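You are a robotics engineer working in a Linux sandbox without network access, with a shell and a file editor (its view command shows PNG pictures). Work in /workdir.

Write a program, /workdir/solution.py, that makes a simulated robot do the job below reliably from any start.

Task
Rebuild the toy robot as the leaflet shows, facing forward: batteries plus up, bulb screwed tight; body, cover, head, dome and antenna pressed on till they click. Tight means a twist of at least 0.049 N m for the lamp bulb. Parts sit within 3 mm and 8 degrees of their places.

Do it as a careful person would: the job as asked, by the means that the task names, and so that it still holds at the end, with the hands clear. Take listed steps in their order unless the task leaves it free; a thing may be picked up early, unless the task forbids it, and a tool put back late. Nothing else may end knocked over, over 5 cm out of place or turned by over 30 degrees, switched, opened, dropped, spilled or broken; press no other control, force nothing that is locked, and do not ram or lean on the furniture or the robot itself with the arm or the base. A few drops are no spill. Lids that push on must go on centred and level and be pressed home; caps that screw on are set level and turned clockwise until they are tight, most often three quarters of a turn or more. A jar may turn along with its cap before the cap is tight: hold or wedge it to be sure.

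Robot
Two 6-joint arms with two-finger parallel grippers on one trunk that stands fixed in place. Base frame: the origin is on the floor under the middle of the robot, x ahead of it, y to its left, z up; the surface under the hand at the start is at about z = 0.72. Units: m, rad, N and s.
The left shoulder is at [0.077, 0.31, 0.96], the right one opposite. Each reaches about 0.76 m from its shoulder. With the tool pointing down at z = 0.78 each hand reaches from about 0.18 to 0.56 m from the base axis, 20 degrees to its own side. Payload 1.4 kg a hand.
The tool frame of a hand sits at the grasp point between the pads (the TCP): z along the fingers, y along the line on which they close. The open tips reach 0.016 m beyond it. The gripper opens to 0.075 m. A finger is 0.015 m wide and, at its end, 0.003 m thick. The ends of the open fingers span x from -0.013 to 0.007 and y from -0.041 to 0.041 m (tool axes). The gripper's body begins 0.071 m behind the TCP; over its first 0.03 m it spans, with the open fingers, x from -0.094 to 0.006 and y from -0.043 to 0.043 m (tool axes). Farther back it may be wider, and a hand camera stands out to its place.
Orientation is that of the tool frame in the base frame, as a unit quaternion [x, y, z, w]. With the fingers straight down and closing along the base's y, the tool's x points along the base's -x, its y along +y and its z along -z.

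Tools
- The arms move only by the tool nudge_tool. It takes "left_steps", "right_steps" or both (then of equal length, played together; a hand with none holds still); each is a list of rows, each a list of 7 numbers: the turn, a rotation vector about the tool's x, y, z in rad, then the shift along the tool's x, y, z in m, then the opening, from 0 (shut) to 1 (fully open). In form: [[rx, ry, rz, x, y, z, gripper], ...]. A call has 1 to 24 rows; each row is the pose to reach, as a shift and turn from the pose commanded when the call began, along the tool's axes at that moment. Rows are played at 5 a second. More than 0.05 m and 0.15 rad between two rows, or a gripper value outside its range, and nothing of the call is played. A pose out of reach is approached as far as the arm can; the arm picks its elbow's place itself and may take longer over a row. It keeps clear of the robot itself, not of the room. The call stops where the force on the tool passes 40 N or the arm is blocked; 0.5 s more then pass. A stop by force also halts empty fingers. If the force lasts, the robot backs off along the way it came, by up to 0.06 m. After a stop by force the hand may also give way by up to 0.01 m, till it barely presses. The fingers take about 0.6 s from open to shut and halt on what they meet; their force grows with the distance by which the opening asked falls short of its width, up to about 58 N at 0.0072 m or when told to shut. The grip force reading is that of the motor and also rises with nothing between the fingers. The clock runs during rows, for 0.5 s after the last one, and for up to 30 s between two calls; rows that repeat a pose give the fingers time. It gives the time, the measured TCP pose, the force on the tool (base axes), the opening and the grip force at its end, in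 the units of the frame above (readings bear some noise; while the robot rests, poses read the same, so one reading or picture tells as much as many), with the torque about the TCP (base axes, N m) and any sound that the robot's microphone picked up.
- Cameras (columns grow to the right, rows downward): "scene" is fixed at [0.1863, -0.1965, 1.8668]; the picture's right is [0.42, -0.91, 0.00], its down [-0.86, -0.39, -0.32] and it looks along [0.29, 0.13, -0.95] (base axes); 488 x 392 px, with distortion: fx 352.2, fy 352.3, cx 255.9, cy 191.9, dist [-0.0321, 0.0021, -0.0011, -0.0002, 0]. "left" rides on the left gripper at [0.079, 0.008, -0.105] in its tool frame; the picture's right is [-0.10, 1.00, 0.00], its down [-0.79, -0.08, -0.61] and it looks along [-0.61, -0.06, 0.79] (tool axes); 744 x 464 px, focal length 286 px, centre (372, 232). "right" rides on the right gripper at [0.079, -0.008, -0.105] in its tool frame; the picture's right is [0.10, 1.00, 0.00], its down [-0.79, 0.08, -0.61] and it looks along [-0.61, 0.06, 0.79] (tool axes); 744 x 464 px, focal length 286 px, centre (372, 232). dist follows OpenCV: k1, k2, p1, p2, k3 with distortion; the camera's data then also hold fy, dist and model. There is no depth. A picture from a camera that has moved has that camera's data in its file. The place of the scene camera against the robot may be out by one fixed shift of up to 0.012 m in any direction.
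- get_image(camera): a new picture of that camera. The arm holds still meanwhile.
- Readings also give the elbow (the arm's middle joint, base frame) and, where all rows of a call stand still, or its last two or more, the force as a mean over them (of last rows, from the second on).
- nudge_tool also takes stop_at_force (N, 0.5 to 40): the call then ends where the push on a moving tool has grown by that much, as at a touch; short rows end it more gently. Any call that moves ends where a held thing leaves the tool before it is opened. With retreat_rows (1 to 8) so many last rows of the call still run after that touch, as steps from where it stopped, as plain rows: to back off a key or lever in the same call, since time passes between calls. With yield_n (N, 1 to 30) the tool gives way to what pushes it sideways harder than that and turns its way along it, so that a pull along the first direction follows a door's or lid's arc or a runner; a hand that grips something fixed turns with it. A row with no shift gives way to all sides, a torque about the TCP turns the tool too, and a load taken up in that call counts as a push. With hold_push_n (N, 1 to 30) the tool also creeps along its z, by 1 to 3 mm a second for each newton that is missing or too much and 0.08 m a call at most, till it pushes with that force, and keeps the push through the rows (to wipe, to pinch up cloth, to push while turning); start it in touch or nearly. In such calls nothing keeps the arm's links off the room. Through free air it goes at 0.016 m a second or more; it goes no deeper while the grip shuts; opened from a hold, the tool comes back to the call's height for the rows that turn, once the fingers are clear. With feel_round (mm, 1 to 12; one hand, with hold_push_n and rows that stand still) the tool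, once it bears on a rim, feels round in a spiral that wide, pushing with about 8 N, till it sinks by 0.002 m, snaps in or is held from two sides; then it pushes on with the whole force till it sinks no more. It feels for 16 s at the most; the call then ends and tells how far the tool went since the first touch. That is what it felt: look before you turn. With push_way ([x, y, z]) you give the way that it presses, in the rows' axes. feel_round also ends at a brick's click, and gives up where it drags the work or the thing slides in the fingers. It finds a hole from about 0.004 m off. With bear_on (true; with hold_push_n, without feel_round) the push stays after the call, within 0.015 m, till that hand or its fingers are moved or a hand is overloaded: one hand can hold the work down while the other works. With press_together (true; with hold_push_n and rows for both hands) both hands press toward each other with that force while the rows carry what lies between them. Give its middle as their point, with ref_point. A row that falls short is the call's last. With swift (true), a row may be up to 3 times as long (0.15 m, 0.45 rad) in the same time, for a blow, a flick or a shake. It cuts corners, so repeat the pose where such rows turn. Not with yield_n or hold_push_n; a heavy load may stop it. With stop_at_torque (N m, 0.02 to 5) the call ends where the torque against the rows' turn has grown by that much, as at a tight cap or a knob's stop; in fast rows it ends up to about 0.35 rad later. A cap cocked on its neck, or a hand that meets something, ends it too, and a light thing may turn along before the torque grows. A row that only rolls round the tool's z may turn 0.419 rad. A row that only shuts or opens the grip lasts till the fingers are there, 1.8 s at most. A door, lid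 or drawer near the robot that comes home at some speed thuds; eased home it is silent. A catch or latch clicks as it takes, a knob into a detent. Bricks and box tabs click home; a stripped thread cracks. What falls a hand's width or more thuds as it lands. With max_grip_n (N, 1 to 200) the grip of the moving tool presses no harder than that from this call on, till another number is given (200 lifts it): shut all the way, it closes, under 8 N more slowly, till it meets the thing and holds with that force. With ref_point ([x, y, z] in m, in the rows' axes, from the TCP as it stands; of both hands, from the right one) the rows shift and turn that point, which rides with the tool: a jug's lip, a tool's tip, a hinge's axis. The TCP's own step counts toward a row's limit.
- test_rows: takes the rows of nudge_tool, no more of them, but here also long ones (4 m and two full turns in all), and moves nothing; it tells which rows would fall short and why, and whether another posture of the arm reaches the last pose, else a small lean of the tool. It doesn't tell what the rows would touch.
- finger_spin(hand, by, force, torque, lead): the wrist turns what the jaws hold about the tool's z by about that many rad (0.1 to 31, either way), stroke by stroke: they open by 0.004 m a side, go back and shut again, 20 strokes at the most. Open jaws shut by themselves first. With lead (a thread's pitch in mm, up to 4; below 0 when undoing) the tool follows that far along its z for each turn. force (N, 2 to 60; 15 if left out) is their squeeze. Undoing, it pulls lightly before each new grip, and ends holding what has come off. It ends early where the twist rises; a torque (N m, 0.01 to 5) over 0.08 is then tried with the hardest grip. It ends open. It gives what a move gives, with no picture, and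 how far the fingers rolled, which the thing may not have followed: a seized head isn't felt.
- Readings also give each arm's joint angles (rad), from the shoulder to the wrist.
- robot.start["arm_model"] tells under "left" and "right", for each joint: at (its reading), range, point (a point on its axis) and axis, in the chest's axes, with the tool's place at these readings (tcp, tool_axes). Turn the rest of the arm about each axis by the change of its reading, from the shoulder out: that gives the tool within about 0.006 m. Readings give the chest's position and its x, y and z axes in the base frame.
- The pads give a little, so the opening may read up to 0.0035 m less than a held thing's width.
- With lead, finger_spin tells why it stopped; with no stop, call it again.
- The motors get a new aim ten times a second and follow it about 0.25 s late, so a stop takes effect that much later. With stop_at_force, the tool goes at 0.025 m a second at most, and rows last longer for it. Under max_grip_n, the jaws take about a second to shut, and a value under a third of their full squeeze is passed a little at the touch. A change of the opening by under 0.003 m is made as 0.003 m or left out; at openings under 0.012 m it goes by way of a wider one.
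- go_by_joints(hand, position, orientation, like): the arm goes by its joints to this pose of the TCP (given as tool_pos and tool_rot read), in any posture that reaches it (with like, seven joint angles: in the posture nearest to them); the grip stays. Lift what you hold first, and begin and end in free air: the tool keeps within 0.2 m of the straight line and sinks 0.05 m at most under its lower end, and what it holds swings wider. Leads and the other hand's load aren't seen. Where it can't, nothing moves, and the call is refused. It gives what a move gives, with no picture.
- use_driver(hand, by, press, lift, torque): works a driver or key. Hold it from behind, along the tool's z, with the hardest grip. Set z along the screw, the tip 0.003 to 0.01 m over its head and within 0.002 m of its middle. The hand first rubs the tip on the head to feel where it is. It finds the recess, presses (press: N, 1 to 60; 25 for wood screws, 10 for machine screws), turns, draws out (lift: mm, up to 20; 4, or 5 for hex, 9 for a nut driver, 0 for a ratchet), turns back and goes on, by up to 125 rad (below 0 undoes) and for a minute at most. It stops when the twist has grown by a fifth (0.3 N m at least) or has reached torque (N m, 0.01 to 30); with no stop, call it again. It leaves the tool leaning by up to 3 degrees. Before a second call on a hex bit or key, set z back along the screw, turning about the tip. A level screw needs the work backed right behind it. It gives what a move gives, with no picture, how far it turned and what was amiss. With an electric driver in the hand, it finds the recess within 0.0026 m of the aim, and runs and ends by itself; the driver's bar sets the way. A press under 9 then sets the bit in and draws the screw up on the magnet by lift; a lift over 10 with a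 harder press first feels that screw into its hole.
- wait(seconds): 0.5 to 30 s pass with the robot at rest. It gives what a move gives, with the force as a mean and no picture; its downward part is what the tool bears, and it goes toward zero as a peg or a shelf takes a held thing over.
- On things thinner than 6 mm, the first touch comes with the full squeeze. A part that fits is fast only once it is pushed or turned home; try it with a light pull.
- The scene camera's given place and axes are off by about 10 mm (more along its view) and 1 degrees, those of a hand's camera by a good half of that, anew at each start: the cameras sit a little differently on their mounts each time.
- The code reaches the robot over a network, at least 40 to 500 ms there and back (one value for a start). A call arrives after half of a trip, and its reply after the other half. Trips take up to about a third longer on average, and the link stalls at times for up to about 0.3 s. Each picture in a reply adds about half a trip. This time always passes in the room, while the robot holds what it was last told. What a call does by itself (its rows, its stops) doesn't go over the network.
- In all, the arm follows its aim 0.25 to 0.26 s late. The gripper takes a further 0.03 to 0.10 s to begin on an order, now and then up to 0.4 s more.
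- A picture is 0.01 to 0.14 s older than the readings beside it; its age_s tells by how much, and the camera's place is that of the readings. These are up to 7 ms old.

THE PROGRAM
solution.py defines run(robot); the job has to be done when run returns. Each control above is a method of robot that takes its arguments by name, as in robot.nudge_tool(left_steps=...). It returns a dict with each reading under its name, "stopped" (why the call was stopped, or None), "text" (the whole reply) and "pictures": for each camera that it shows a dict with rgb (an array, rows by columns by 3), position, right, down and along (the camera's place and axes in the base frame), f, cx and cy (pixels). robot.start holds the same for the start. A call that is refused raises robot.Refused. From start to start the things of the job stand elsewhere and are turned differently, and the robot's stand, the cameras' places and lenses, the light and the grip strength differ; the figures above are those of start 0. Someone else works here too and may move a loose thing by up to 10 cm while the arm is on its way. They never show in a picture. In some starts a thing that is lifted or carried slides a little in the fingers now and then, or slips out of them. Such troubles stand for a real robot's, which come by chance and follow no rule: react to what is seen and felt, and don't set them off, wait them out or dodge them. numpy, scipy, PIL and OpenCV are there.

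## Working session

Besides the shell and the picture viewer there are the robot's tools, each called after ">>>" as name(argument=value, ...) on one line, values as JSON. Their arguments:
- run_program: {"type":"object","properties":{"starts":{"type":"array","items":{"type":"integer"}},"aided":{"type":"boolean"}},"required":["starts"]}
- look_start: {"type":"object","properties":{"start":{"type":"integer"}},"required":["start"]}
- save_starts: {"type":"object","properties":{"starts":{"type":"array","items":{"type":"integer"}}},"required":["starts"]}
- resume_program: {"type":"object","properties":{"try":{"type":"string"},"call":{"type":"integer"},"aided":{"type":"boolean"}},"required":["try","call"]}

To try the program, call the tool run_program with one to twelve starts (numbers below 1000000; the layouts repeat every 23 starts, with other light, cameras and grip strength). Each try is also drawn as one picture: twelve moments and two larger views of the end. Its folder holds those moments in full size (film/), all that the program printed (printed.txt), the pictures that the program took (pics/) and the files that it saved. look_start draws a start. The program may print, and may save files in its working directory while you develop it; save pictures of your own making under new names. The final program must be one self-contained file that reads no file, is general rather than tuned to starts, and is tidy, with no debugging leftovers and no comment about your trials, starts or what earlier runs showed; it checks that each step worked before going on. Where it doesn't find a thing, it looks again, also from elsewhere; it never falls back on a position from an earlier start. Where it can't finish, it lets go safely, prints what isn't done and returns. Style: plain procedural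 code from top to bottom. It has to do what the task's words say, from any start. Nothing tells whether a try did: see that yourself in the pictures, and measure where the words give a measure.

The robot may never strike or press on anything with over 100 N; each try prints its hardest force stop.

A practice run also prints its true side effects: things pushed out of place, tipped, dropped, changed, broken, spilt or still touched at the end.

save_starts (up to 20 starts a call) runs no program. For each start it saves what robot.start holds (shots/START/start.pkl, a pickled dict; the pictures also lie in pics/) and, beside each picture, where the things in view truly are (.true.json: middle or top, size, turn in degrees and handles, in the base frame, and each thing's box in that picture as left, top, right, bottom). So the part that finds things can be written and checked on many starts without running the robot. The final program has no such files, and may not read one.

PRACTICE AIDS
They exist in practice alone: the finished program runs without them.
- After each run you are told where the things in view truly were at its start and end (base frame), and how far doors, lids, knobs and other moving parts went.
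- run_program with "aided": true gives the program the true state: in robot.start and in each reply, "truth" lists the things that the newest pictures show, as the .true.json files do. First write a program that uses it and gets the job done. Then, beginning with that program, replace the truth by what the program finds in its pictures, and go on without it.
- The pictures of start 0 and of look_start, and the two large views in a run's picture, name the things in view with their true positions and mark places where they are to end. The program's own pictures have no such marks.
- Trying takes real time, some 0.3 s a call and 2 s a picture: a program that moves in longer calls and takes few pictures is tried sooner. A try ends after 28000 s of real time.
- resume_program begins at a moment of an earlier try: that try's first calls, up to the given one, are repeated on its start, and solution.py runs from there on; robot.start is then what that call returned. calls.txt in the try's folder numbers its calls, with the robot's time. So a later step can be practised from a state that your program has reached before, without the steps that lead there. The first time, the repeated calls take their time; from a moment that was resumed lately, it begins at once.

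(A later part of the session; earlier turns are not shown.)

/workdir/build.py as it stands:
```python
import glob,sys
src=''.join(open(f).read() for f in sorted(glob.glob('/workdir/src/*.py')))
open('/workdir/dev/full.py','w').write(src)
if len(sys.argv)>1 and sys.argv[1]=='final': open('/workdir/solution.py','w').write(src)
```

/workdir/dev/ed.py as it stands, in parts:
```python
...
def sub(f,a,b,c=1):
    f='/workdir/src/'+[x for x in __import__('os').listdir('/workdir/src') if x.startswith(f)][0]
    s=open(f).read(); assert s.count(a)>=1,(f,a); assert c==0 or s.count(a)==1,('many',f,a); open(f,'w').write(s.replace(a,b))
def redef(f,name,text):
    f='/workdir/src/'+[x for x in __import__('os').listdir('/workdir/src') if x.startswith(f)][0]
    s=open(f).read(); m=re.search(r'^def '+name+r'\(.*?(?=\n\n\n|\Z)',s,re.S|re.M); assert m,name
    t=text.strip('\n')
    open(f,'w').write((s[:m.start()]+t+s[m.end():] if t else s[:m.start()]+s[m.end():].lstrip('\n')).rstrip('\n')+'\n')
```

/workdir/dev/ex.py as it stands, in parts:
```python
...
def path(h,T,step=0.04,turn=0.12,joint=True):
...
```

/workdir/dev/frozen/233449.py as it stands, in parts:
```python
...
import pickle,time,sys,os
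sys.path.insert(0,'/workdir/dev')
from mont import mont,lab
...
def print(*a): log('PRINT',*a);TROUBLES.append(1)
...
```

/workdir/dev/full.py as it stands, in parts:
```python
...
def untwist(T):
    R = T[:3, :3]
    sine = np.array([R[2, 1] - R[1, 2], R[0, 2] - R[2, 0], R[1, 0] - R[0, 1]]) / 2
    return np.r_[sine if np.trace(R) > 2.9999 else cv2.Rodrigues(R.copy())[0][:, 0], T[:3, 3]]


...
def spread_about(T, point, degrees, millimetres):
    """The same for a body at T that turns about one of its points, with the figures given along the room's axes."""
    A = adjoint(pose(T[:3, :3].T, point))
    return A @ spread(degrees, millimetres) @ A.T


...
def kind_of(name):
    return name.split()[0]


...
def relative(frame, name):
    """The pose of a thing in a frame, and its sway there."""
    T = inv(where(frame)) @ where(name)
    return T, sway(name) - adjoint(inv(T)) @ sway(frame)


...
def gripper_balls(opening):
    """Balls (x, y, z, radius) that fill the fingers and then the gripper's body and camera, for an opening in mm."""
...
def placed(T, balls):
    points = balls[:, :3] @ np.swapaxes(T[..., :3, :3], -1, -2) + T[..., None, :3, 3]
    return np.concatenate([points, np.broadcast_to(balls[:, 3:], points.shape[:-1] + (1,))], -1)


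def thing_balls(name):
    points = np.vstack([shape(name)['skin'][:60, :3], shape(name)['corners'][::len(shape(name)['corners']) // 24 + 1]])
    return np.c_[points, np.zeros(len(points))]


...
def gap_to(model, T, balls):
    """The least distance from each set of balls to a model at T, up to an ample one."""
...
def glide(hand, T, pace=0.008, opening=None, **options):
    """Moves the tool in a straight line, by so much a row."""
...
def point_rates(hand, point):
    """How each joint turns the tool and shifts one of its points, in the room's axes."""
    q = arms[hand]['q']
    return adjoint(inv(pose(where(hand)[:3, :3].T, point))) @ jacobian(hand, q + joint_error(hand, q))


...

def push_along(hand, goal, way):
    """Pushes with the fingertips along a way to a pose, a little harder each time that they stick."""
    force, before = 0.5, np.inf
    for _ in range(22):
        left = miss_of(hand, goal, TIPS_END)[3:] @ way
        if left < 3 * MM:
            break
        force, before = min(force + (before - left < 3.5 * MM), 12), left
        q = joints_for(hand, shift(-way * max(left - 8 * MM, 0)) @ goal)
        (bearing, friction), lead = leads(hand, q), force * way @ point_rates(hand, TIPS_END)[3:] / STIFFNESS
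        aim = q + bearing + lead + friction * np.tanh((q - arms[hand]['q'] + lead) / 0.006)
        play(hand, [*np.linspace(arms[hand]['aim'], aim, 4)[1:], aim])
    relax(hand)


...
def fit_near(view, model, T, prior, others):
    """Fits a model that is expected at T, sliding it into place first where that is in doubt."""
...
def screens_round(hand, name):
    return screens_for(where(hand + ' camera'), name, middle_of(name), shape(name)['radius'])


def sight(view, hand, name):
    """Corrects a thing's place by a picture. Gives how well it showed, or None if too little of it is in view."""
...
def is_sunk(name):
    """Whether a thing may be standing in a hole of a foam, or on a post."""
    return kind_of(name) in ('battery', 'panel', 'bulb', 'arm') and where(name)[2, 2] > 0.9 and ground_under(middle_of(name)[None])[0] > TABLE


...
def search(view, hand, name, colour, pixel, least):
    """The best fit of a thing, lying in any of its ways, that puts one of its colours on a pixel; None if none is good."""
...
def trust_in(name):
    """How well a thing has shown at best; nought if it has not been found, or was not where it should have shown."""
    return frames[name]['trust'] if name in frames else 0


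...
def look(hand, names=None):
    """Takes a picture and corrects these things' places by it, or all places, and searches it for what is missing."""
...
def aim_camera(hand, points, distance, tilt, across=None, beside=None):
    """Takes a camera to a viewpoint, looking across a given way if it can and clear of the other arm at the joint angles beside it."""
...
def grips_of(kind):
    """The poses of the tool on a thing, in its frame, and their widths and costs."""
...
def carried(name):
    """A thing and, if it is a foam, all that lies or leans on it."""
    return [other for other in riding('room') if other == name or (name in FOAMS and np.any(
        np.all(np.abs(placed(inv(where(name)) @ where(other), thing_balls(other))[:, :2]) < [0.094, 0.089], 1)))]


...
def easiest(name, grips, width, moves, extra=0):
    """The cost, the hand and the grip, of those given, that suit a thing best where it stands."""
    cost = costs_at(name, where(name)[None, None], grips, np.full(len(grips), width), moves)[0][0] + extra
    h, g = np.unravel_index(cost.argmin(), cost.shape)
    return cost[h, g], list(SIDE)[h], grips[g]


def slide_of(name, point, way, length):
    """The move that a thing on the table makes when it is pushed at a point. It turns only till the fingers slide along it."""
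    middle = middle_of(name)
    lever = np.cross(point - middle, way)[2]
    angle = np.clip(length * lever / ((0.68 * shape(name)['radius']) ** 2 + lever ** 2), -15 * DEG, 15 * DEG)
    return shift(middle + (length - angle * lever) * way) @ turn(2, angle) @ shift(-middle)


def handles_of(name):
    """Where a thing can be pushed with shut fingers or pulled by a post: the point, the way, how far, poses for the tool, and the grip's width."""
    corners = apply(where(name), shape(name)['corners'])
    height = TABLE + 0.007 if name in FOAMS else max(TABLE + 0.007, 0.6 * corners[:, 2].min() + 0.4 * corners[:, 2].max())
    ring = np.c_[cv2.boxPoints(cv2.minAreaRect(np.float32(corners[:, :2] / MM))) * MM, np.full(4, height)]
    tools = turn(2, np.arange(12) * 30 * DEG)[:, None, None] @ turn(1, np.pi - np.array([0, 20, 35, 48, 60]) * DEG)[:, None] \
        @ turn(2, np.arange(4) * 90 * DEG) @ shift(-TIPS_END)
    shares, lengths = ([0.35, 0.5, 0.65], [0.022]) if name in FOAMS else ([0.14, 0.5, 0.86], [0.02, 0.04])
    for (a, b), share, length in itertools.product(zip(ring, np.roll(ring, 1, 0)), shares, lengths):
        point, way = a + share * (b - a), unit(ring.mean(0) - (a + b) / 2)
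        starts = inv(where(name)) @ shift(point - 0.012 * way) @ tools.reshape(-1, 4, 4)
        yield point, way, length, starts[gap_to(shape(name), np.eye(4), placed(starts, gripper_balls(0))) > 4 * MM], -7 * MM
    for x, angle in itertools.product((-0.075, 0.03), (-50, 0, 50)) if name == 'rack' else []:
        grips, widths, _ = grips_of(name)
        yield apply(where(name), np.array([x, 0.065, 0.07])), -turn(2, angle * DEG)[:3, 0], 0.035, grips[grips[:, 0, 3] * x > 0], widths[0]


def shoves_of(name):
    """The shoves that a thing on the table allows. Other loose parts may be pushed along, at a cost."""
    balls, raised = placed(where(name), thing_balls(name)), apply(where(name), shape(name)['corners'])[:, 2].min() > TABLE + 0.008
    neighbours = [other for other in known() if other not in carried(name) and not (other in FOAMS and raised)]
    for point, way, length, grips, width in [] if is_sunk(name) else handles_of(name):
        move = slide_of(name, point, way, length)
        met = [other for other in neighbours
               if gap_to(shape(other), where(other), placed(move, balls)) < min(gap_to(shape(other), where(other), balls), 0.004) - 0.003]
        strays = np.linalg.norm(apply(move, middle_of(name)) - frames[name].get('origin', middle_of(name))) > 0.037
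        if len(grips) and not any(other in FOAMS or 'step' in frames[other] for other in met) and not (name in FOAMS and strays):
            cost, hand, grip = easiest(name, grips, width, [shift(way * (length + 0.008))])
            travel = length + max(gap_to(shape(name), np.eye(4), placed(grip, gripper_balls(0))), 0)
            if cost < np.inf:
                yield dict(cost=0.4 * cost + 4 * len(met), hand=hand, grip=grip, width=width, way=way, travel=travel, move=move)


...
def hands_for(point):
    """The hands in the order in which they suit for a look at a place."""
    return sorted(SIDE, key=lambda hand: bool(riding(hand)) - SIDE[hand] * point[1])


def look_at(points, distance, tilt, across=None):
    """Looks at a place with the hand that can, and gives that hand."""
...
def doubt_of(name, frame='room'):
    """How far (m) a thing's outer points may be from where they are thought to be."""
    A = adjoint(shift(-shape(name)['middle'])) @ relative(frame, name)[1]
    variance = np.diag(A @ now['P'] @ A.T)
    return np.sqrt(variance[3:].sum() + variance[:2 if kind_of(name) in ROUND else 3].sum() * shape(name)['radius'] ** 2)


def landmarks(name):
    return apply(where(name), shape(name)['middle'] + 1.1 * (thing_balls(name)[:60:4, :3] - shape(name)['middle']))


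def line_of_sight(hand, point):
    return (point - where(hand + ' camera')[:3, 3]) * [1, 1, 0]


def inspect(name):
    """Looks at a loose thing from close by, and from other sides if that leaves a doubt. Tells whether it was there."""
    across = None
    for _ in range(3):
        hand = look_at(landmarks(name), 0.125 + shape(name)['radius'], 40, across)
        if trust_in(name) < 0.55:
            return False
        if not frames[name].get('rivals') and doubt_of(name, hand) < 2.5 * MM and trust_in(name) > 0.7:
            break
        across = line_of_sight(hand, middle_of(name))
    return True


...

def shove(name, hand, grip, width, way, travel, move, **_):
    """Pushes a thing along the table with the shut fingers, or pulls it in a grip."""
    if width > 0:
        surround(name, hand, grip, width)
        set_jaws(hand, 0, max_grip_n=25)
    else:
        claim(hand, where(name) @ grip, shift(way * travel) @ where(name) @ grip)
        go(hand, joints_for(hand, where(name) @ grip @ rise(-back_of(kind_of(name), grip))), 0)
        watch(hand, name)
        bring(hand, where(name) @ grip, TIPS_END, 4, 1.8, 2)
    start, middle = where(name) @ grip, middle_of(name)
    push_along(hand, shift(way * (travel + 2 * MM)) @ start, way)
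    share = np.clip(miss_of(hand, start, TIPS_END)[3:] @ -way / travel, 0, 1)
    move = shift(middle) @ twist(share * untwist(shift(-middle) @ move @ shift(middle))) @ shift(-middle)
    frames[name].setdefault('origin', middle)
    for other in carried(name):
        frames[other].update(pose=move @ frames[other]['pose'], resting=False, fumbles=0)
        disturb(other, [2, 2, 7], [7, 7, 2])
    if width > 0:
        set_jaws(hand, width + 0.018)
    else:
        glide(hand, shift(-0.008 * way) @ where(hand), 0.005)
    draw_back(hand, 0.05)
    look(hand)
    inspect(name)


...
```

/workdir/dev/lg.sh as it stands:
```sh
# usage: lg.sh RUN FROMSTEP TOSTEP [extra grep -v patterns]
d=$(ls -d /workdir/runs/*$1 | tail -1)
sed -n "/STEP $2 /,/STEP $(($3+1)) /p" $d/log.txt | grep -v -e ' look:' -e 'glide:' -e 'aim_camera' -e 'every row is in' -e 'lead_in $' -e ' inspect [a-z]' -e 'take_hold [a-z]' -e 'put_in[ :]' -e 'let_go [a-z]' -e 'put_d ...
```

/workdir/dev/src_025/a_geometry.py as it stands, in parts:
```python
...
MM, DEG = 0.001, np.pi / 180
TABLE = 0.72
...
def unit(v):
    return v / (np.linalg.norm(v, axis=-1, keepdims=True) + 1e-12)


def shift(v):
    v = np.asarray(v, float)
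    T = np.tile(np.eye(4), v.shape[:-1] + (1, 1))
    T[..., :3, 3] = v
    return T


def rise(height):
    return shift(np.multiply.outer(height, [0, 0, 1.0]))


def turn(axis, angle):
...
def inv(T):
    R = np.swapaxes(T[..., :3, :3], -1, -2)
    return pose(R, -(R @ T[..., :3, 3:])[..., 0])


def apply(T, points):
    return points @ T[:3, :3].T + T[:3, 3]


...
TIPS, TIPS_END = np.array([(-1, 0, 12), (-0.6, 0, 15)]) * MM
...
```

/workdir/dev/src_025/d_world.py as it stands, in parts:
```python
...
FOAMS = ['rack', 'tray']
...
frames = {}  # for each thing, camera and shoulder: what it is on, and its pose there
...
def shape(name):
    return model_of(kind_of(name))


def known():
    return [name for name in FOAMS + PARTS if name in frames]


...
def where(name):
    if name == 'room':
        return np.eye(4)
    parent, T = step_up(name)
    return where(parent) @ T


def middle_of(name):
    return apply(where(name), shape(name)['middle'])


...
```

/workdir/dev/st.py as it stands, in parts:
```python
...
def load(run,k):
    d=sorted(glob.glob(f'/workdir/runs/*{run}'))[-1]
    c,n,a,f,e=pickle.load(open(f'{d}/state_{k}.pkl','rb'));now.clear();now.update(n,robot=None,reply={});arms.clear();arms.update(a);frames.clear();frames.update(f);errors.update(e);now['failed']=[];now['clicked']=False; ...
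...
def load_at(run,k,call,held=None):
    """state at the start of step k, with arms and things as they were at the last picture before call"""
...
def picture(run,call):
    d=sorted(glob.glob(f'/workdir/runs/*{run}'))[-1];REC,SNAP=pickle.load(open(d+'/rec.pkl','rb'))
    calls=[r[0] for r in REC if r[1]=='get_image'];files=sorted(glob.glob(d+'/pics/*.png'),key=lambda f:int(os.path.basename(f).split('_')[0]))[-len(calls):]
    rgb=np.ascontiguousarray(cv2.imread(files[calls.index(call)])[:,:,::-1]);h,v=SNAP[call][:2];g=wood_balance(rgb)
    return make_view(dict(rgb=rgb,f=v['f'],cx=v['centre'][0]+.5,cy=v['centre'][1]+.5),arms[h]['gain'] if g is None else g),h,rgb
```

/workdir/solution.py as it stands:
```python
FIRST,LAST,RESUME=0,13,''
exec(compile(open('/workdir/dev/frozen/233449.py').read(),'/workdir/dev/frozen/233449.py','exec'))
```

```bash
cd /workdir; W=190 bash dev/lg.sh 026_start77 13 13 | head -30;  grep -E "way_out|shove|PRINT|plan:|push_along" runs/026_start77/log.txt | cut -c1-160 | awk -F'[][ ]' '$2>=160 && $2<440 || $2>700 && $2<1000' | head -60
```

```text
[1039] ======== STEP 13 ('antenna', 'dome', (0, 0, 31), 0)
[1039] locate 
[1042] inspect: antenna True doubt 1.2 rivals 0 est [400, -293, 726] y-9 t91 true [384, -286, 726] y178 t91
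[1042] locate: antenna
[1042] plan: None
[1042] make_way 
[1042] way_out: None
[1042] make_way: False
[1042] PRINT Trouble: the antenna cannot be gripped as it lies.
[1042] recover 
[1042] locate 
[1045] inspect: antenna True doubt 1.2 rivals 0 est [400, -293, 726] y-9 t91 true [384, -286, 726] y178 t91
[1045] locate: antenna
[1045] plan: None
[1045] make_way 
[1045] way_out: None
[1045] make_way: False
[1045] PRINT Trouble: the antenna cannot be gripped as it lies.
[1045] recover 
[1045] locate 
[1048] inspect: antenna True doubt 1.2 rivals 0 est [400, -293, 726] y-9 t91 true [384, -286, 726] y178 t91
[1048] locate: antenna
[1048] plan: None
[1048] make_way 
[1048] way_out: None
[1048] make_way: False
[1048] PRINT Trouble: the antenna cannot be gripped as it lies.
[1048] recover 
[1048] locate 
[1051] inspect: antenna True doubt 1.2 rivals 0 est [400, -293, 726] y-9 t91 true [384, -286, 726] y178 t91
[168 272s] plan: None
[168 272s]  way_out: body -> tray left w-7 way [-0.06 -1.    0.  ] travel 28 cost 0.0
[168 272s]  shove tray est [520, 133, 727] y-93 t0 true [516, 139, 728] y-93 t0
[179 294s]   push_along: [0.2 -0.1 -0.7 -0.1 -4.3 -0.5] F[1.7, 0.4, -1.0]
[185 303s]  shove: est [519, 115, 727] y-94 t0 true [514, 121, 728] y-94 t0
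[188 307s] plan: None
[188 307s]  way_out: body -> body left w-7 way [-0.1 -1.   0. ] travel 46 cost 0.0
[188 307s]  shove body est [604, 68, 761] y-95 t89 true [598, 76, 762] y-95 t90
[198 325s]   push_along: [0.5 0.2 0.1 0.1 2.1 -3.6] F[3.6, -0.4, 0.6]
[204 334s]  shove: est [625, 47, 758] y-71 t75 true [621, 55, 759] y-71 t75
[207 336s] plan: None
[207 336s]  way_out: body -> body left w-7 way [ 0.32 -0.95  0.  ] travel 49 cost 0.1
[207 336s]  shove body est [625, 47, 758] y-71 t75 true [621, 55, 759] y-71 t75
[218 358s]   push_along: [0.6 0.7 -0.1 -3.1 -1.3 -4.0] F[-0.7, 0.3, 0.1]
[224 366s]  shove: est [636, 20, 754] y-98 t74 true [632, 28, 755] y-97 t75
[227 368s] plan: None
[227 368s]  way_out: body -> body left w-7 way [ 0.99 -0.13  0.  ] travel 34 cost 0.1
[227 368s]  shove body est [636, 20, 754] y-98 t74 true [632, 28, 755] y-97 t75
[240 396s]   push_along: [0.4 0.5 0.1 -0.9 3.0 -3.0] F[-6.4, 5.4, 0.7]
[247 408s]  shove: est [654, 18, 746] y-92 t90 true [649, 26, 746] y-92 t90
[250 410s] plan: None
[250 410s]  way_out: body -> body left w-7 way [-0.04 -1.    0.  ] travel 46 cost 0.3
[250 410s]  shove body est [654, 18, 746] y-92 t90 true [649, 26, 746] y-92 t90
[260 430s]   push_along: [0.3 0.3 0.1 -1.0 -3.5 -2.8] F[-1.2, 0.8, -0.1]
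[268 445s]  shove: est [647, -10, 747] y-113 t90 true [643, -1, 746] y-113 t90
[271 447s] plan: None
[271 447s]  way_out: body -> body left w-7 way [0.4  0.92 0.  ] travel 25 cost 0.1
[271 447s]  shove body est [647, -10, 747] y-113 t90 true [643, -1, 746] y-113 t90
[282 474s]   push_along: [-0.1 -0.0 -0.1 1.0 2.0 1.4] F[0.3, -1.1, -0.8]
[290 491s]  shove: est [658, 2, 746] y-125 t90 true [654, 11, 746] y-124 t90
[293 493s] plan: body cost 5.9 right w70 lean 53>38 last False to [ 0.29 -0.29  0.76] pad [ 8. 13. 35.]
[333 595s] PRINT Trouble: the fingers did not get round the body.
[336 599s] plan: body cost 6.3 right w70 lean 60>30 last False to [ 0.29 -0.29  0.76] pad [ 8. 20. 35.]
[361 657s] plan: body cost 4.0 right w70 lean 61>31 last False to [ 0.29 -0.29  0.76] pad [ 9. 20. 35.]
[373 686s] plan: body cost 1.2 right w53 lean 45>45 last True to [ 0.32 -0.04  0.8 ] pad [32.  0. 53.]
[383 706s] plan: body cost 0.6 right w53 lean 45>45 last True to [ 0.32 -0.04  0.8 ] pad [33.  0. 53.]
[432 790s] plan: battery 1 cost 0.6 left w14 lean 7>8 last True to [ 0.31 -0.06  0.85] pad [ 0. -0. 47.]
[708 1271s] plan: head cost 0.0 right w44 lean 8>7 last True to [ 0.32 -0.04  0.89] pad [ 1.  0. 24.]
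[718 1287s] plan: head cost 0.0 right w44 lean 8>8 last True to [ 0.32 -0.04  0.89] pad [ 1.  0. 25.]
[759 1353s] plan: None
[759 1353s]  way_out: bulb -> rack right w22 way [-0.64  0.77 -0.  ] travel 35 cost 0.0
[759 1353s]  shove rack est [504, -287, 762] y-91 t0 true [505, -280, 762] y-90 t0
[774 1392s]   push_along: [0.2 0.4 -0.0 -2.6 2.1 0.8] F[-2.2, -1.3, 0.2]
[780 1400s]  shove: est [484, -262, 763] y-91 t0 true [485, -255, 762] y-90 t0
[789 1413s] plan: bulb cost 9.1 right w15 lean 15>22 last False to [0.32 0.14 0.73] pad [  0. -12.  20.]
[800 1443s] PRINT Trouble: the bulb sits another way in the jaws.
[803 1450s] plan: bulb cost 6.4 right w14 lean 15>12 last False to [ 0.32 -0.32  0.73] pad [-0. 15. 16.]
[815 1482s] plan: bulb cost 4.1 right w15 lean 9>82 last True to [ 0.32 -0.04  0.92] pad [-0. 12. 23.]
[824 1498s] plan: bulb cost 2.2 right w14 lean 10>83 last True to [ 0.32 -0.04  0.92] pad [-0. 12. 24.]
[962 1789s] plan: dome cost 4.3 right w40 lean 22>23 last False to [ 0.32 -0.31  0.74] pad [-0.  1. 12.]
[971 1809s] plan: dome cost 4.2 right w38 lean 22>23 last False to [ 0.32 -0.31  0.74] pad [ 0.  1. 12.]
[982 1831s] plan: dome cost 1.5 right w40 lean 38>52 last True to [ 0.32 -0.04  0.93] pad [-0.  8. 19.]
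[992 1849s] plan: dome cost 0.9 right w38 lean 38>55 last True to [ 0.32 -0.04  0.93] pad [ 0. 12. 19.]
```

```bash
cd /workdir; export OMP_NUM_THREADS=1 OPENBLAS_NUM_THREADS=1; grep -n -E "antenna" runs/026_start77/log.txt | head -30 | cut -c1-170; python dev/see.py 026_start77 780 789 1042:antenna:70 1045 1051 1075 2>&1 | tail -3; sed -n 330,446p src/g_sight.py
```

```text
29:[32 40s]  adopt: antenna q0.57 rivals 0 est [410, -293, 725] y-6 t92 true [401, -287, 726] y81 t90
46:[49 62s]  look: r rack=0.89 base=0.84 cover=0.79 arm 1=0.78 arm 2=0.83 head=0.80 dome=0.66 antenna=0.61
48:[52 66s]  look: r rack=0.90 tray=0.87 base=0.90 leg 1=0.75 leg 2=0.79 battery 1=0.65 battery 2=0.70 panel=0.77 cover=0.83 arm 1=0.85 arm 2=0.78 head=0.81 dome=0.68 ant
424:[370 680s]  look: r base=0.73 leg 2=0.79 body=0.90 antenna=0.65
430:[373 686s]   look: r rack=0.94 body=0.83 antenna=0.76
436:[378 697s]  look: r body=0.87 antenna=0.59
654:[552 1008s]  look: r cover=0.82 rack=0.81 arm 1=0.85 arm 2=0.55 antenna=0.75
754:[637 1144s]  look: r rack=0.90 tray=0.89 base=0.81 cover=0.84 arm 1=0.87 arm 2=0.77 bulb=0.50 dome=0.32 antenna=0.72
830:[702 1262s]   look: r rack=0.88 base=0.83 head=0.81 bulb=0.49 antenna=0.64
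1172:[1039 1928s] ======== STEP 13 ('antenna', 'dome', (0, 0, 31), 0)
1174:[1039 1928s]  inspect antenna
1178:[1042 1934s]  inspect: antenna True doubt 1.2 rivals 0 est [400, -293, 726] y-9 t91 true [384, -286, 726] y178 t91
1179:[1042 1934s] locate: antenna
1184:[1042 1934s] PRINT Trouble: the antenna cannot be gripped as it lies.
1187:[1042 1934s]  inspect antenna
1191:[1045 1950s]  inspect: antenna True doubt 1.2 rivals 0 est [400, -293, 726] y-9 t91 true [384, -286, 726] y178 t91
1192:[1045 1950s] locate: antenna
1197:[1045 1950s] PRINT Trouble: the antenna cannot be gripped as it lies.
1200:[1045 1950s]  inspect antenna
1204:[1048 1966s]  inspect: antenna True doubt 1.2 rivals 0 est [400, -293, 726] y-9 t91 true [384, -286, 726] y178 t91
1205:[1048 1966s] locate: antenna
1210:[1048 1966s] PRINT Trouble: the antenna cannot be gripped as it lies.
1213:[1048 1966s]  inspect antenna
1217:[1051 1981s]  inspect: antenna True doubt 1.2 rivals 0 est [400, -293, 726] y-9 t91 true [384, -286, 726] y178 t91
1218:[1051 1981s] locate: antenna
1223:[1051 1981s] PRINT Trouble: the antenna cannot be gripped as it lies.
1226:[1051 1981s]  inspect antenna
1230:[1054 1996s]  inspect: antenna True doubt 1.2 rivals 0 est [400, -293, 726] y-9 t91 true [384, -286, 726] y178 t91
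1231:[1054 1996s] locate: antenna
1236:[1054 1996s] PRINT Trouble: the antenna cannot be gripped as it lies.
    """Searches a picture for all that is missing, the large things first."""
    for name in riding('room'):
        found = frames[name]['misses'] and frames[name]['best'] > 0.65 and 'step' not in frames[name] and search_round(view, hand, name)
        if found and credible(name, found, hand):
            adopt(view, hand, name, found)
    for kind, colour, least, most, score in TELLS:
        names = [name for name in PARTS if kind_of(name) == kind and (name not in frames or name in loose(kind))]
        for pixel in loose_patches(view, hand, colour, least, most) if names else []:
            name = min(names, key=trust_in)
            found = trust_in(name) < 0.72 and search(view, hand, name, colour, pixel, max(score, trust_in(name) + 0.02))
            if found and credible(name, found, hand):
                adopt(view, hand, name, found)
        for name, foam, berth in [(name, foam, berth) for kept, foam, berth in BERTHS for name in names if kept == kind]:
            if not trust_in(foam) and trust_in(name) and where(name)[2, 2] > 0.9:
                eye, T = where(hand + ' camera'), where(name) @ shift(np.multiply(berth, -MM))
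                others = screens_for(eye, foam, T[:3, 3], shape(foam)['radius'])
                found = fit_near(view, shape(foam), inv(eye) @ T, spread_about(T, np.multiply(berth, MM), 4, 6), others)
                if found['score'] > 0.7 and found['shown'] > 35:
                    adopt(view, hand, foam, found)
                    frames[name]['pose'] = where(foam) @ shift(np.multiply(berth, MM))
                    disturb(name, 4, 6)
                    sight(view, hand, name)


def trust_in(name):
    """How well a thing has shown at best; nought if it has not been found, or was not where it should have shown."""
    return frames[name]['trust'] if name in frames else 0


def take_view(hand):
    picture = now['robot'].get_image(camera=hand)['pictures'][hand]
    gain = wood_balance(picture['rgb'])
    arms[hand]['gain'] = arms[hand]['gain'] if gain is None else gain
    return make_view(picture, arms[hand]['gain'])


def look(hand, names=None):
    """Takes a picture and corrects these things' places by it, or all places, and searches it for what is missing."""
    view = take_view(hand)
    scores = {name: sight(view, hand, name) or 0.0 for name in names or known() if name in frames}
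    if names is None or 0 < scores[names[0]] < 0.45:
        spot_things(view, hand)
    return scores


def sight_fingers(view, hand):
    """Finds from the fingers in its picture how a camera sits on its hand."""
    model = finger_model(arms[hand]['width'] / MM)
    T, J = relative(hand + ' camera', hand)
    prior = J @ now['P'] @ J.T + spread(0.1, 0.1)
    starts = [pair for depth in np.arange(-15, 16, 5) * MM for pair in slide(view, model, rise(depth) @ T, 70)]
    fits = [fit(view, model, start, prior, (), T, (4, 2.5, 1.4, 0.8)) for start in [T] + [s for _, s in sorted(starts, key=lambda pair: -pair[0])[:3]]]
    found = max(fits, key=lambda f: f['edges'])
    if found['edges'] > 0.6:
        believe(view, model, T, J, found, 1.0)
    return found['edges'] > 0.6


def viewpoints(hand, points, distance, tilt, across):
    """Joint angles, the best first, for a camera to see these points from about this far and this many degrees off the vertical."""
    target, other = points.mean(0), OTHER[hand]
    grid = np.meshgrid(np.arange(-180, 180, 15), np.arange(10, 81, 10), np.array([0.88, 1, 1.15, 1.35, 1.6, 2]) * distance)
    azimuth, slope, far = (values.ravel() for values in grid)
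    gaze = shift(target) @ turn(2, azimuth * DEG) @ turn(1, np.pi - slope * DEG) @ rise(-far)
    screens = [(shape(name)['screens'], inv(where(name))) for name in known() if np.linalg.norm(middle_of(name) - target) < 0.25]
    screens += [(gripper_screens(round(arms[other]['width'] / MM)), inv(where(other)))] * bool(riding(other))
    unseen = [np.any([hidden(some, apply(T, point), apply(T, gaze[:, :3, 3]), -1.5 * MM) for some, T in screens] + [far < 0], 0) for point in points]
    cost = 2.5 * np.mean(unseen, 0) + ((slope - tilt) / 35) ** 2 + 2 * np.abs(np.log(far / distance))
    cost += 0 if across is None else 2 * (gaze[:, :3, 2] @ unit(across)) ** 2
    roll, aside = (values.ravel() for values in np.meshgrid(np.arange(-90, 91, 22.5), (-30, 0, 30)))
    eyes = gaze[:, None] @ (turn(2, (roll + 90) * DEG) @ turn(1, aside * DEG) @ turn(0, -23 * DEG))
    q = joints_for(hand, eyes.reshape(-1, 4, 4) @ inv(frames[hand + ' camera']['pose']))
    cost = (cost[:, None] + (roll / 200) ** 2 + (aside / 70) ** 2).ravel() + 0.7 * travel_of(q, arms[hand]['q'])
    return q[leeway(q) > 0.08][np.argsort(cost[leeway(q) > 0.08])]


def aim_camera(hand, points, distance, tilt, across=None, beside=None):
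    """Takes a camera to a viewpoint, looking across a given way if it can and clear of the other arm at the joint angles beside it."""
    choices = viewpoints(hand, points, distance, tilt, across)
    for _ in range(12):
        clear = []
        while len(choices) and not np.any(clear):
            choices = choices[len(clear):]
            q = choices[:80]
            gaps = [gap_to_arm(OTHER[hand], other, all_balls(hand, q)) for other in beside or []] + [gap_at(hand, q, False)] if len(q) else [[]]
            clear = np.min(gaps, 0) > 0.018
        if not np.any(clear):
            break
        choices = choices[np.argmax(clear):]
        try:
            return go(hand, choices[0], beside=beside)
        except RuntimeError:
            choices = choices[travel_of(choices, choices[0]) > 0.07]
    raise RuntimeError(f'the {hand} camera has no view of the place')


def calibrate_camera(hand):
    """Shows the camera its own fingers, at two openings, against the bare table."""
    for place in ([0.31, 0.43, 0.87], [0.29, 0.33, 0.87], [0.33, 0.5, 0.87]):
        go(hand, backward(hand, shift(np.multiply(place, [1, SIDE[hand], 1])) @ DOWN))
        seen = []
        for opening in (75, 30):
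            set_jaws(hand, opening * MM)
            seen.append(sight_fingers(take_view(hand), hand))
        set_jaws(hand, 75 * MM)
        if all(seen):
            return
    raise RuntimeError(f'the {hand} camera does not show its fingers')


def lookouts(hand, swings):
    """Joint angles from which a camera sees the middle, the far and the near part of the table, at these swings of the arm."""
    poses = []
    for out, height, lean in ((0.45, 0.90, 18), (0.53, 0.89, 32), (0.33, 0.91, 6)):
        poses += [shift(shoulder(hand) * [1, 1, 0]) @ turn(2, swing * DEG) @ shift([out, 0, height]) @ turn(1, -lean * DEG) @ DOWN for swing in swings]
        swings = swings[::-1]
    return joints_for(hand, np.array(poses))
```

View /workdir/tmp/m.png

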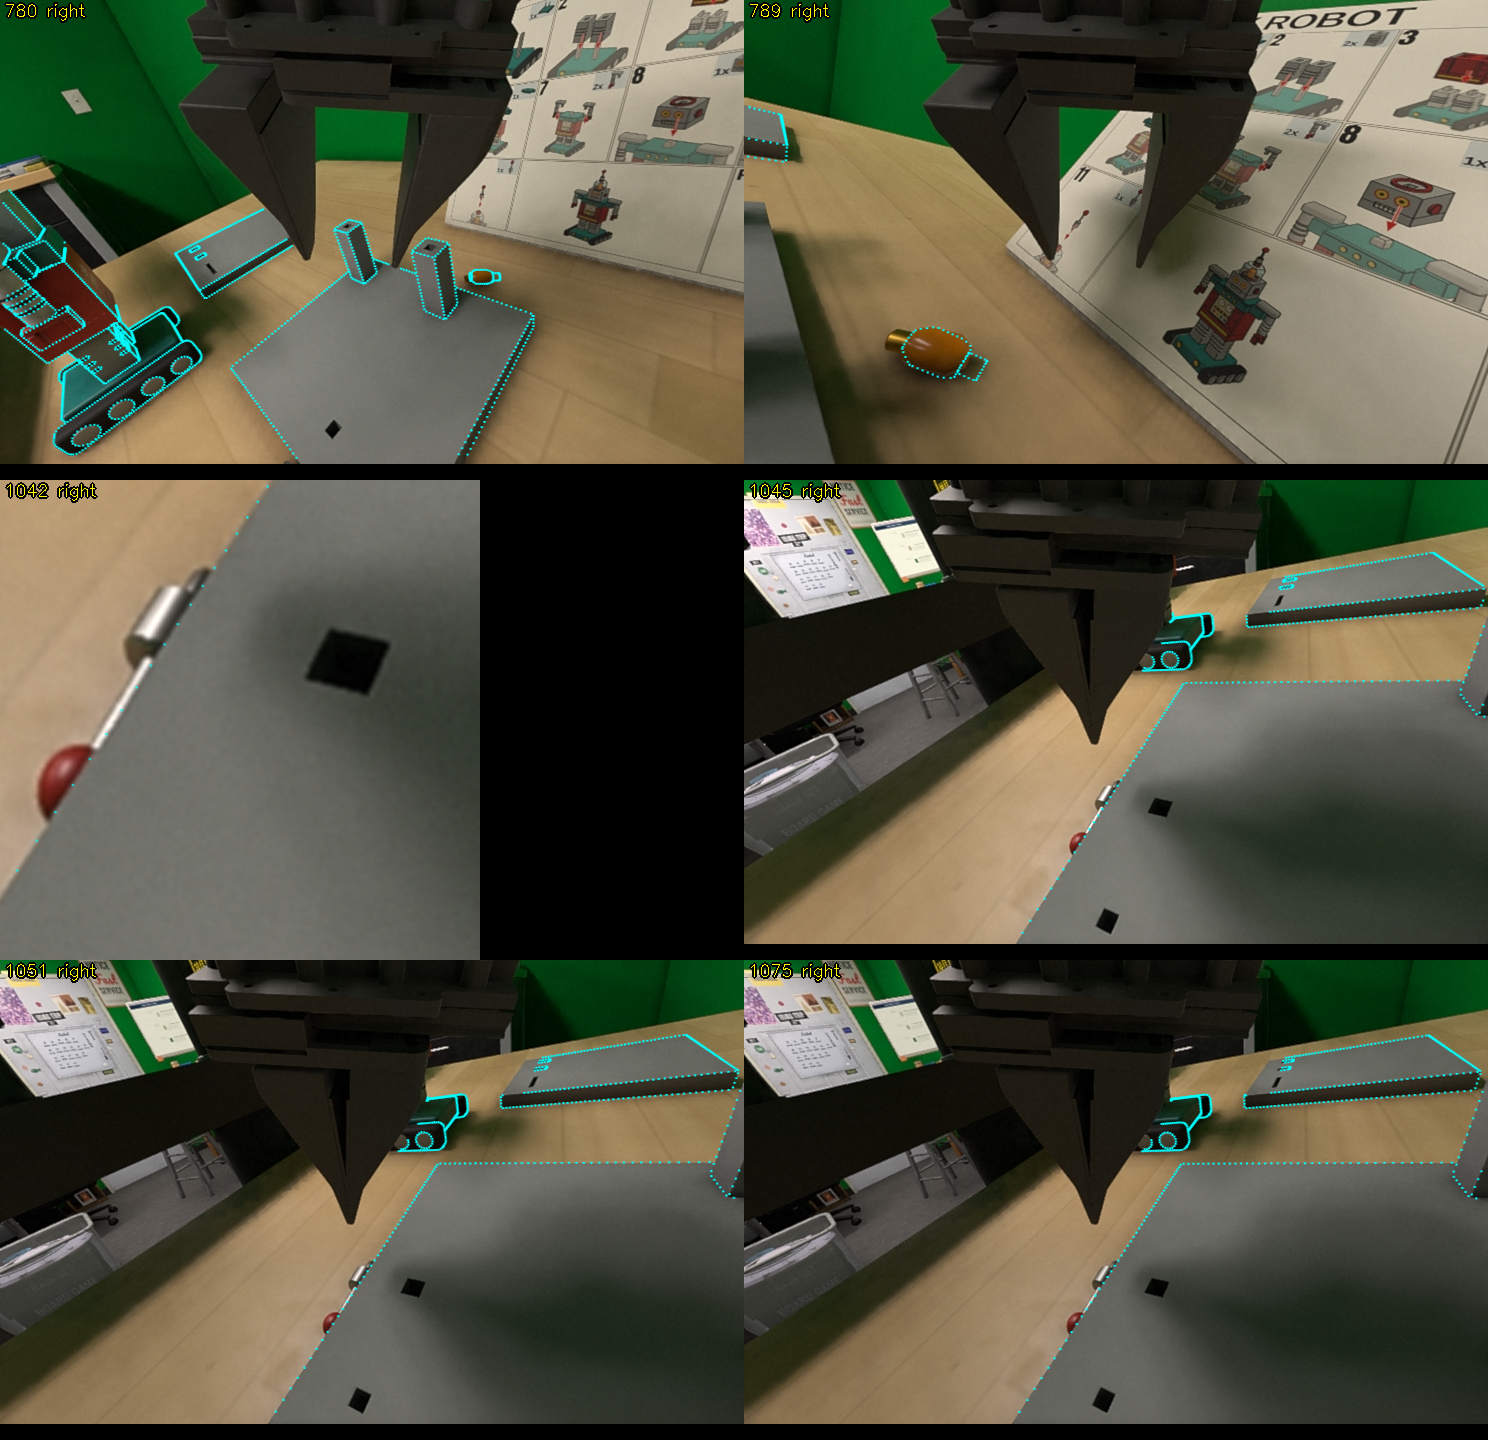

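```bash
cd /workdir; export OMP_NUM_THREADS=1 OPENBLAS_NUM_THREADS=1; cat dev/ed.py; python - <<'E'
import sys
sys.path.insert(0,'/workdir/dev'); from ed import *
redef('h','handles_of','''def handles_of(name):
    """Where a thing can be pushed with shut fingers, dragged by its top or pulled by a post.

    Each comes with the point, the way, how far, poses for the tool, the grip's width, and how hard (N) to bear down.
    """
    corners, fingers = apply(where(name), shape(name)['corners']), gripper_balls(0)
    height = TABLE + 0.007 if name in FOAMS else max(TABLE + 0.007, 0.6 * corners[:, 2].min() + 0.4 * corners[:, 2].max())
    ring = np.c_[cv2.boxPoints(cv2.minAreaRect(np.float32(corners[:, :2] / MM))) * MM, np.full(4, height)]
    tools = (turn(2, np.arange(12) * 30 * DEG)[:, None, None] @ turn(1, np.pi - np.array([0, 20, 35, 48, 60]) * DEG)[:, None]
             @ turn(2, np.arange(4) * 90 * DEG) @ shift(-TIPS_END)).reshape(-1, 4, 4)
    shares, lengths = ([0.35, 0.5, 0.65], [0.022]) if name in FOAMS else ([0.14, 0.5, 0.86], [0.02, 0.04])
    for (a, b), share, length in itertools.product(zip(ring, np.roll(ring, 1, 0)), shares, lengths):
        point, way = a + share * (b - a), unit(ring.mean(0) - (a + b) / 2)
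        starts = inv(where(name)) @ shift(point - 0.012 * way) @ tools
        yield point, way, length, starts[gap_to(shape(name), np.eye(4), placed(starts, fingers)) > 4 * MM], -7 * MM, 0
    if name == 'body':
        point, up = middle_of(name), where(name)[:3, 1] * np.sign(where(name)[2, 1])
        starts = shift(point + up * 0.0263) @ tools
        gaps = gap_to(shape(name), where(name), placed(starts, fingers))
        starts = inv(where(name)) @ rise(-gaps[gaps > -7 * MM]) @ starts[gaps > -7 * MM]
        for angle, length in itertools.product(range(120, 241, 30), (0.03, 0.05)) if up[2] > 0.9 else []:
            yield point, turn(2, angle * DEG)[:3, 0], length, starts, -7 * MM, 5
    for x, angle in itertools.product((-0.075, 0.03), (-50, 0, 50)) if name == 'rack' else []:
        grips, widths, _ = grips_of(name)
        yield apply(where(name), np.array([x, 0.065, 0.07])), -turn(2, angle * DEG)[:3, 0], 0.035, grips[grips[:, 0, 3] * x > 0], widths[0], 0
''')
redef('h','shoves_of','''def shoves_of(name):
    """The shoves that a thing on the table allows. Other loose parts may be pushed along, at a cost."""
    balls = placed(where(name), thing_balls(name))
    neighbours = [other for other in known() if other not in carried(name) and name not in carried(other)]
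    for point, way, length, grips, width, weight in [] if is_sunk(name) else handles_of(name):
        move = slide_of(name, point, way, length)
        met = [other for other in neighbours
               if gap_to(shape(other), where(other), placed(move, balls)) < min(gap_to(shape(other), where(other), balls), 0.004) - 0.003]
        strays = np.linalg.norm(apply(move, middle_of(name)) - frames[name].get('origin', middle_of(name))) > 0.037
        if len(grips) and not any(other in FOAMS or 'step' in frames[other] for other in met) and not (name in FOAMS and strays):
            cost, hand, grip = easiest(name, grips, width, [shift(way * (length + 0.008))])
            travel = length + max(gap_to(shape(name), np.eye(4), placed(grip, gripper_balls(0))), 0)
            if cost < np.inf:
                yield dict(cost=0.4 * cost + 4 * len(met), hand=hand, grip=grip, width=width, weight=weight, way=way, travel=travel, move=move, met=met)
''')
sub('i',"def shove(name, hand, grip, width, way, travel, move, **_):\n    \"\"\"Pushes a thing along the table with the shut fingers, or pulls it in a grip.\"\"\"","def shove(name, hand, grip, width, weight, way, travel, move, met, **_):\n    \"\"\"Pushes or drags a thing along the table with the shut fingers, or pulls it in a grip.\"\"\"")
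sub('i',"push_along(hand, shift(way * (travel + 2 * MM)) @ start, way)","push_along(hand, shift(way * (travel + 2 * MM)) @ start, way, weight)")
sub('i',"    for other in carried(name):\n        frames[other].update(pose=move","    for other in carried(name) + met:\n        frames[other].update(pose=move")
sub('i',"        glide(hand, shift(-0.008 * way) @ where(hand), 0.005)\n","        glide(hand, (rise(0.012) if weight else shift(-0.008 * way)) @ where(hand), 0.005)\n")
sub('f',"def push_along(hand, goal, way):\n    \"\"\"Pushes with the fingertips along a way to a pose, a little harder each time that they stick.\"\"\"","def push_along(hand, goal, way, weight):\n    \"\"\"Pushes with the fingertips along a way to a pose, a little harder each time that they stick, and bears down with a weight (N).\"\"\"")
sub('f',"force * way @ point_rates(hand, TIPS_END)[3:] / STIFFNESS","(force * way - [0, 0, weight]) @ point_rates(hand, TIPS_END)[3:] / STIFFNESS")
sub('i',"""        hand = look_at(landmarks(name), 0.125 + shape(name)['radius'], 40, across)
        if trust_in(name) < 0.55:
            return False
        if not frames[name].get('rivals') and doubt_of(name, hand) < 2.5 * MM and trust_in(name) > 0.7:
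            break
        across = line_of_sight(hand, middle_of(name))
    return True
""","""        frames[name]['shown'] = False
        hand = look_at(landmarks(name), 0.125 + shape(name)['radius'], 40, across)
        if trust_in(name) < 0.55:
            return False
        if not frames[name].get('rivals') and doubt_of(name, hand) < 2.5 * MM and trust_in(name) > 0.7:
            break
        across = line_of_sight(hand, middle_of(name))
    return True
""") if 0 else None
E
grep -n "def rise" -A4 src/a_geometry.py; grep -n "def shift" -A6 src/a_geometry.py; grep -n "look_at(" src/*.py; grep -n "def enter" -A14 src/d_world.py
```

```text
import re
def sub(f,a,b,c=1):
    f='/workdir/src/'+[x for x in __import__('os').listdir('/workdir/src') if x.startswith(f)][0]
    s=open(f).read(); assert s.count(a)>=1,(f,a); assert c==0 or s.count(a)==1,('many',f,a); open(f,'w').write(s.replace(a,b))
def redef(f,name,text):
    f='/workdir/src/'+[x for x in __import__('os').listdir('/workdir/src') if x.startswith(f)][0]
    s=open(f).read(); m=re.search(r'^def '+name+r'\(.*?(?=\n\n\n|\Z)',s,re.S|re.M); assert m,name
    t=text.strip('\n')
    open(f,'w').write((s[:m.start()]+t+s[m.end():] if t else s[:m.start()]+s[m.end():].lstrip('\n')).rstrip('\n')+'\n')
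38:def rise(height):
39-    return shift(np.multiply.outer(height, [0, 0, 1.0]))
40-
41-
42-def turn(axis, angle):
31:def shift(v):
32-    v = np.asarray(v, float)
33-    T = np.tile(np.eye(4), v.shape[:-1] + (1, 1))
34-    T[..., :3, 3] = v
35-    return T
36-
37-
src/i_skills.py:14:def look_at(points, distance, tilt, across=None):
src/i_skills.py:43:        hand = look_at(landmarks(name), 0.125 + shape(name)['radius'], 40, across)
src/j_run.py:37:            look_at(place + [(x, y, TABLE + 0.02) for x in (-0.04, 0.04) for y in (-0.04, 0.04)], 0.25 if k < len(places) else 0.19, 20)
41:def enter(name, parent, T, covariance):
42-    frames.setdefault(name, dict(best=0, fumbles=0)).update(on=parent, misses=0, trust=0, resting=False)
43-    put(name, T)
44-    loosen(name, covariance)
45-
46-
47-def loosen(name, covariance):
48-    now['P'][SPAN[name], SPAN[name]] += covariance
49-
50-
51-def begin(robot):
52-    now.clear()
53-    now.update(robot=robot, reply=robot.start, P=np.zeros((SIZE, SIZE)), clicked=False, worker='left', failed=[], trying=[])
54-    frames.clear()
55-    enter('stand', 'room', np.eye(4), spread_about(np.eye(4), [0, 0, 0.9], [0.5, 0.8, 0], [0, 0, 4]))
```

```bash
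cd /workdir; export OMP_NUM_THREADS=1 OPENBLAS_NUM_THREADS=1; python - <<'E'
import sys
sys.path.insert(0,'/workdir/dev'); from ed import *
redef('i','look_at','''def look_at(points, distance, tilt, across=None):
    """Looks at a place with the hand that can. Gives that hand, and how well each thing showed."""
    for hand in hands_for(points.mean(0)):
        with contextlib.suppress(RuntimeError):
            aim_camera(hand, points, distance, tilt, across)
            return hand, look(hand)
    raise RuntimeError('no camera has a view of the place')
''')
redef('i','inspect','''def inspect(name):
    """Looks at a loose thing from close by, and from other sides if that leaves a doubt. Tells whether it was there."""
    across, shown = None, False
    for _ in range(3):
        hand, scores = look_at(landmarks(name), 0.125 + shape(name)['radius'], 40, across)
        shown = shown or scores[name] > 0
        if trust_in(name) < 0.55:
            return False
        if shown and not frames[name].get('rivals') and doubt_of(name, hand) < 2.5 * MM and trust_in(name) > 0.7:
            break
        across = line_of_sight(hand, middle_of(name))
    if not shown:
        frames[name].update(trust=0, misses=1)
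    return shown
''')
E
python build.py; cat > tmp/a.py <<'E'
exec(open('dev/st.py').read())
import re
for d in sorted(glob.glob('runs/026_*')):
    run=d.split('/')[1];step=None;out=[]
    L=open(d+'/log.txt').read().split('\n');hand=None;first=False
    for i,l in enumerate(L):
        m=re.search(r'STEP (\d+)',l)
        if m: step=int(m[1]);first=True
        m=re.match(r'\[(\d+) \d+s\] check_hold (arm \d|battery \d|panel|bulb)',l)
        if m and first:
            first=False;call=int(m[1]);n=m[2]
            g=[x for x in L[i-5:i] if 'glide:' in x][-1];miss=g.split('glide: [')[1].split(']')[0].split()[3:]
            load(run,step)
            if not is_sunk(n): continue
            REC,SNAP=pickle.load(open(d+'/rec.pkl','rb'));h=SNAP[call][0];W=SNAP[call][2]
            load_at(run,step,call,(n,h))
            # put the camera where it was believed
            D=where(h+' camera')@inv(W[h+' camera'])
            for f in FOAMS:
                if f in W: frames[f]['pose']=D@W[f]
            view,h,rgb=picture(run,call);foam='rack' if kind_of(n) in('arm','bulb') else 'tray'
            if foam not in frames: continue
            T,J=relative(h+' camera',foam);others=screens_round(h,foam)
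            f=fit_near(view,shape(foam),T,spread_about(where(foam),shape(foam)['middle'],[4,4,4],6),others)
            ch=untwist(shift(-middle_of(foam))@where(h+' camera')@f['pose']@inv(where(foam))@shift(middle_of(foam)))
            s=sight(view,h,foam)
            print(run[4:],n,'miss',miss,'sight',s and round(s,2),'free %.2f'%f['score'],'shown %.0f'%f['shown'],np.round(ch[:3]/DEG,1),np.round(ch[3:]*1e3,1),flush=True)
E
python tmp/a.py
```

```text
start69 panel miss ['-0.0', '0.4', '0.5'] sight 0.96 free 0.96 shown 144 [-0.1  0.  -0.1] [ 0.  -0.8  0.1]
start69 arm 2 miss ['-0.6', '-0.2', '-0.8'] sight 0.86 free 0.87 shown 124 [ 0. -0.  0.] [1.5 0.  1.1]
start69 arm 1 miss ['-4.0', '-0.7', '-13.5'] sight 0.87 free 0.88 shown 145 [-0.1  0.2 -0.2] [1.8 0.2 0.2]
start76 panel miss ['-0.2', '-0.9', '0.6'] sight 0.93 free 0.93 shown 97 [ 0.1 -0.  -0.1] [-0.8  0.8  0.3]
start76 arm 1 miss ['-0.1', '-0.3', '-0.1'] sight 0.88 free 0.88 shown 140 [0.  0.  0.1] [-0.3  0.8  0.1]
start76 arm 2 miss ['-0.4', '0.5', '-0.0'] sight 0.86 free 0.86 shown 152 [0.1 0.1 0.1] [-0.3 -0.2  0.4]
start77 battery 1 miss ['0.9', '-0.8', '0.5'] sight 0.93 free 0.92 shown 171 [ 0.1  0.1 -0.1] [-1.  -0.7  0.3]
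start77 battery 2 miss ['1.0', '-0.7', '1.2'] sight 0.9 free 0.90 shown 157 [-0.1 -0.3  0.1] [ 0.4  0.7 -0.4]
start77 panel miss ['-0.0', '-0.2', '1.8'] sight 0.89 free 0.90 shown 79 [ 0.1  0.  -0.2] [-0.1 -0.6  0. ]
start77 arm 1 miss ['0.3', '0.5', '1.6'] sight 0.94 free 0.94 shown 151 [-0.  -0.  -0.1] [-0.  -1.  -0.1]
start77 arm 2 miss ['-2.1', '-0.1', '-2.1'] sight 0.93 free 0.93 shown 194 [ 0.  -0.1 -0. ] [ 0.3 -0.6  0.2]
start83 battery 1 miss ['-0.5', '0.9', '-0.0'] sight 0.94 free 0.94 shown 105 [ 0.1 -0.1  0.1] [0.7 0.4 0.6]
start83 panel miss ['-0.1', '0.5', '1.3'] sight 0.94 free 0.94 shown 90 [ 0.  -0.2 -0.2] [-0.7 -1.4  0.2]
start83 arm 1 miss ['0.1', '0.1', '3.9'] sight 0.86 free 0.86 shown 144 [ 0.1  0.2 -0.2] [0.3 0.7 0.1]
start83 arm 2 miss ['1.4', '-0.1', '4.4'] sight 0.89 free 0.89 shown 106 [-0.2 -0.1 -0.3] [ 0.1 -1.2  0.1]
start84 battery 1 miss ['0.0', '-0.3', '1.8'] sight 0.88 free 0.88 shown 153 [0.  0.  0.1] [0.8 0.8 0.5]
start84 panel miss ['-1.5', '0.4', '-1.9'] sight 0.94 free 0.94 shown 83 [0.1 0.1 0.1] [ 0.3 -0.3  0.2]
start84 arm 1 miss ['0.1', '0.4', '0.8'] sight 0.9 free 0.90 shown 144 [ 0.   0.2 -0.1] [ 0.2 -0.4  0.4]
start84 arm 2 miss ['0.2', '0.3', '0.2'] sight 0.87 free 0.87 shown 157 [0.  0.1 0.2] [ 0.5 -0.1  0.5]
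start85 panel miss ['0.2', '-0.6', '2.2'] sight 0.88 free 0.87 shown 95 [ 0.1  0.  -0.1] [ 0.  -1.3  0.6]
start85 arm 1 miss ['-0.2', '0.1', '0.5'] sight 0.9 free 0.90 shown 141 [0.  0.2 0.1] [-0.   0.3  0.1]
start85 arm 2 miss ['-0.2', '-0.8', '1.2'] sight 0.89 free 0.89 shown 154 [0.  0.1 0.2] [0.1 0.4 0.4]
start86 battery 1 miss ['-0.5', '-0.3', '-0.6'] sight 0.93 free 0.93 shown 101 [ 0. -0. -0.] [ 0.4 -0.2  0.4]
start86 panel miss ['-0.4', '0.1', '0.7'] sight 0.93 free 0.93 shown 89 [-0.2 -0.1 -0. ] [ 0.8 -1.2  0.5]
start86 arm 2 miss ['0.6', '-0.4', '2.2'] sight 0.87 free 0.87 shown 122 [ 0.1  0.2 -0. ] [0.  0.9 0.9]
start86 arm 1 miss ['-0.2', '0.0', '-0.3'] sight 0.88 free 0.88 shown 148 [ 0.1  0.1 -0.2] [0.4 0.1 0.5]
start87 battery 1 miss ['-0.6', '-0.2', '0.8'] sight 0.95 free 0.95 shown 130 [ 0.1 -0.1  0.1] [0.3 0.6 0.4]
start87 panel miss ['-0.3', '-0.7', '1.8'] sight 0.94 free 0.94 shown 95 [-0.1 -0.1  0.1] [ 0.1  0.2 -0. ]
start87 arm 1 miss ['-0.7', '-0.9', '-2.7'] sight 0.9 free 0.90 shown 140 [ 0.   0.1 -0.1] [0.  0.2 0.2]
start87 arm 2 miss ['-0.7', '0.6', '-0.0'] sight 0.89 free 0.89 shown 152 [0.  0.1 0.1] [ 0.7 -0.9  0.3]
start90 battery 1 miss ['0.9', '0.7', '1.2'] sight 0.93 free 0.93 shown 149 [ 0.1 -0.   0.1] [0.6 1.3 0. ]
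start90 panel miss ['-0.4', '-0.2', '1.7'] sight 0.95 free 0.95 shown 97 [-0.1 -0.1  0.2] [0.2 0.4 0.2]
start90 arm 1 miss ['6.5', '0.6', '17.0'] sight 0.52 free 0.89 shown 142 [ 3.7 -0.8  1.7] [-3.1  0.   9.2]
start90 arm 2 miss ['-2.2', '5.0', '-16.3'] sight 0.7 free 0.73 shown 92 [ 0.4  0.3 -0.3] [-0.  -1.7 -0.7]
start92 panel miss ['0.3', '-0.6', '-0.1'] sight 0.94 free 0.94 shown 150 [ 0.  0. -0.] [-0.4  0.5  0.1]
start92 arm 2 miss ['-2.8', '-0.2', '-3.7'] sight 0.87 free 0.87 shown 119 [-0.   0.2  0.1] [0.5 0.3 0.4]
start92 arm 1 miss ['0.7', '0.9', '1.9'] sight 0.88 free 0.88 shown 150 [-0.1  0.1 -0.2] [-0.6 -0.7 -1. ]
```

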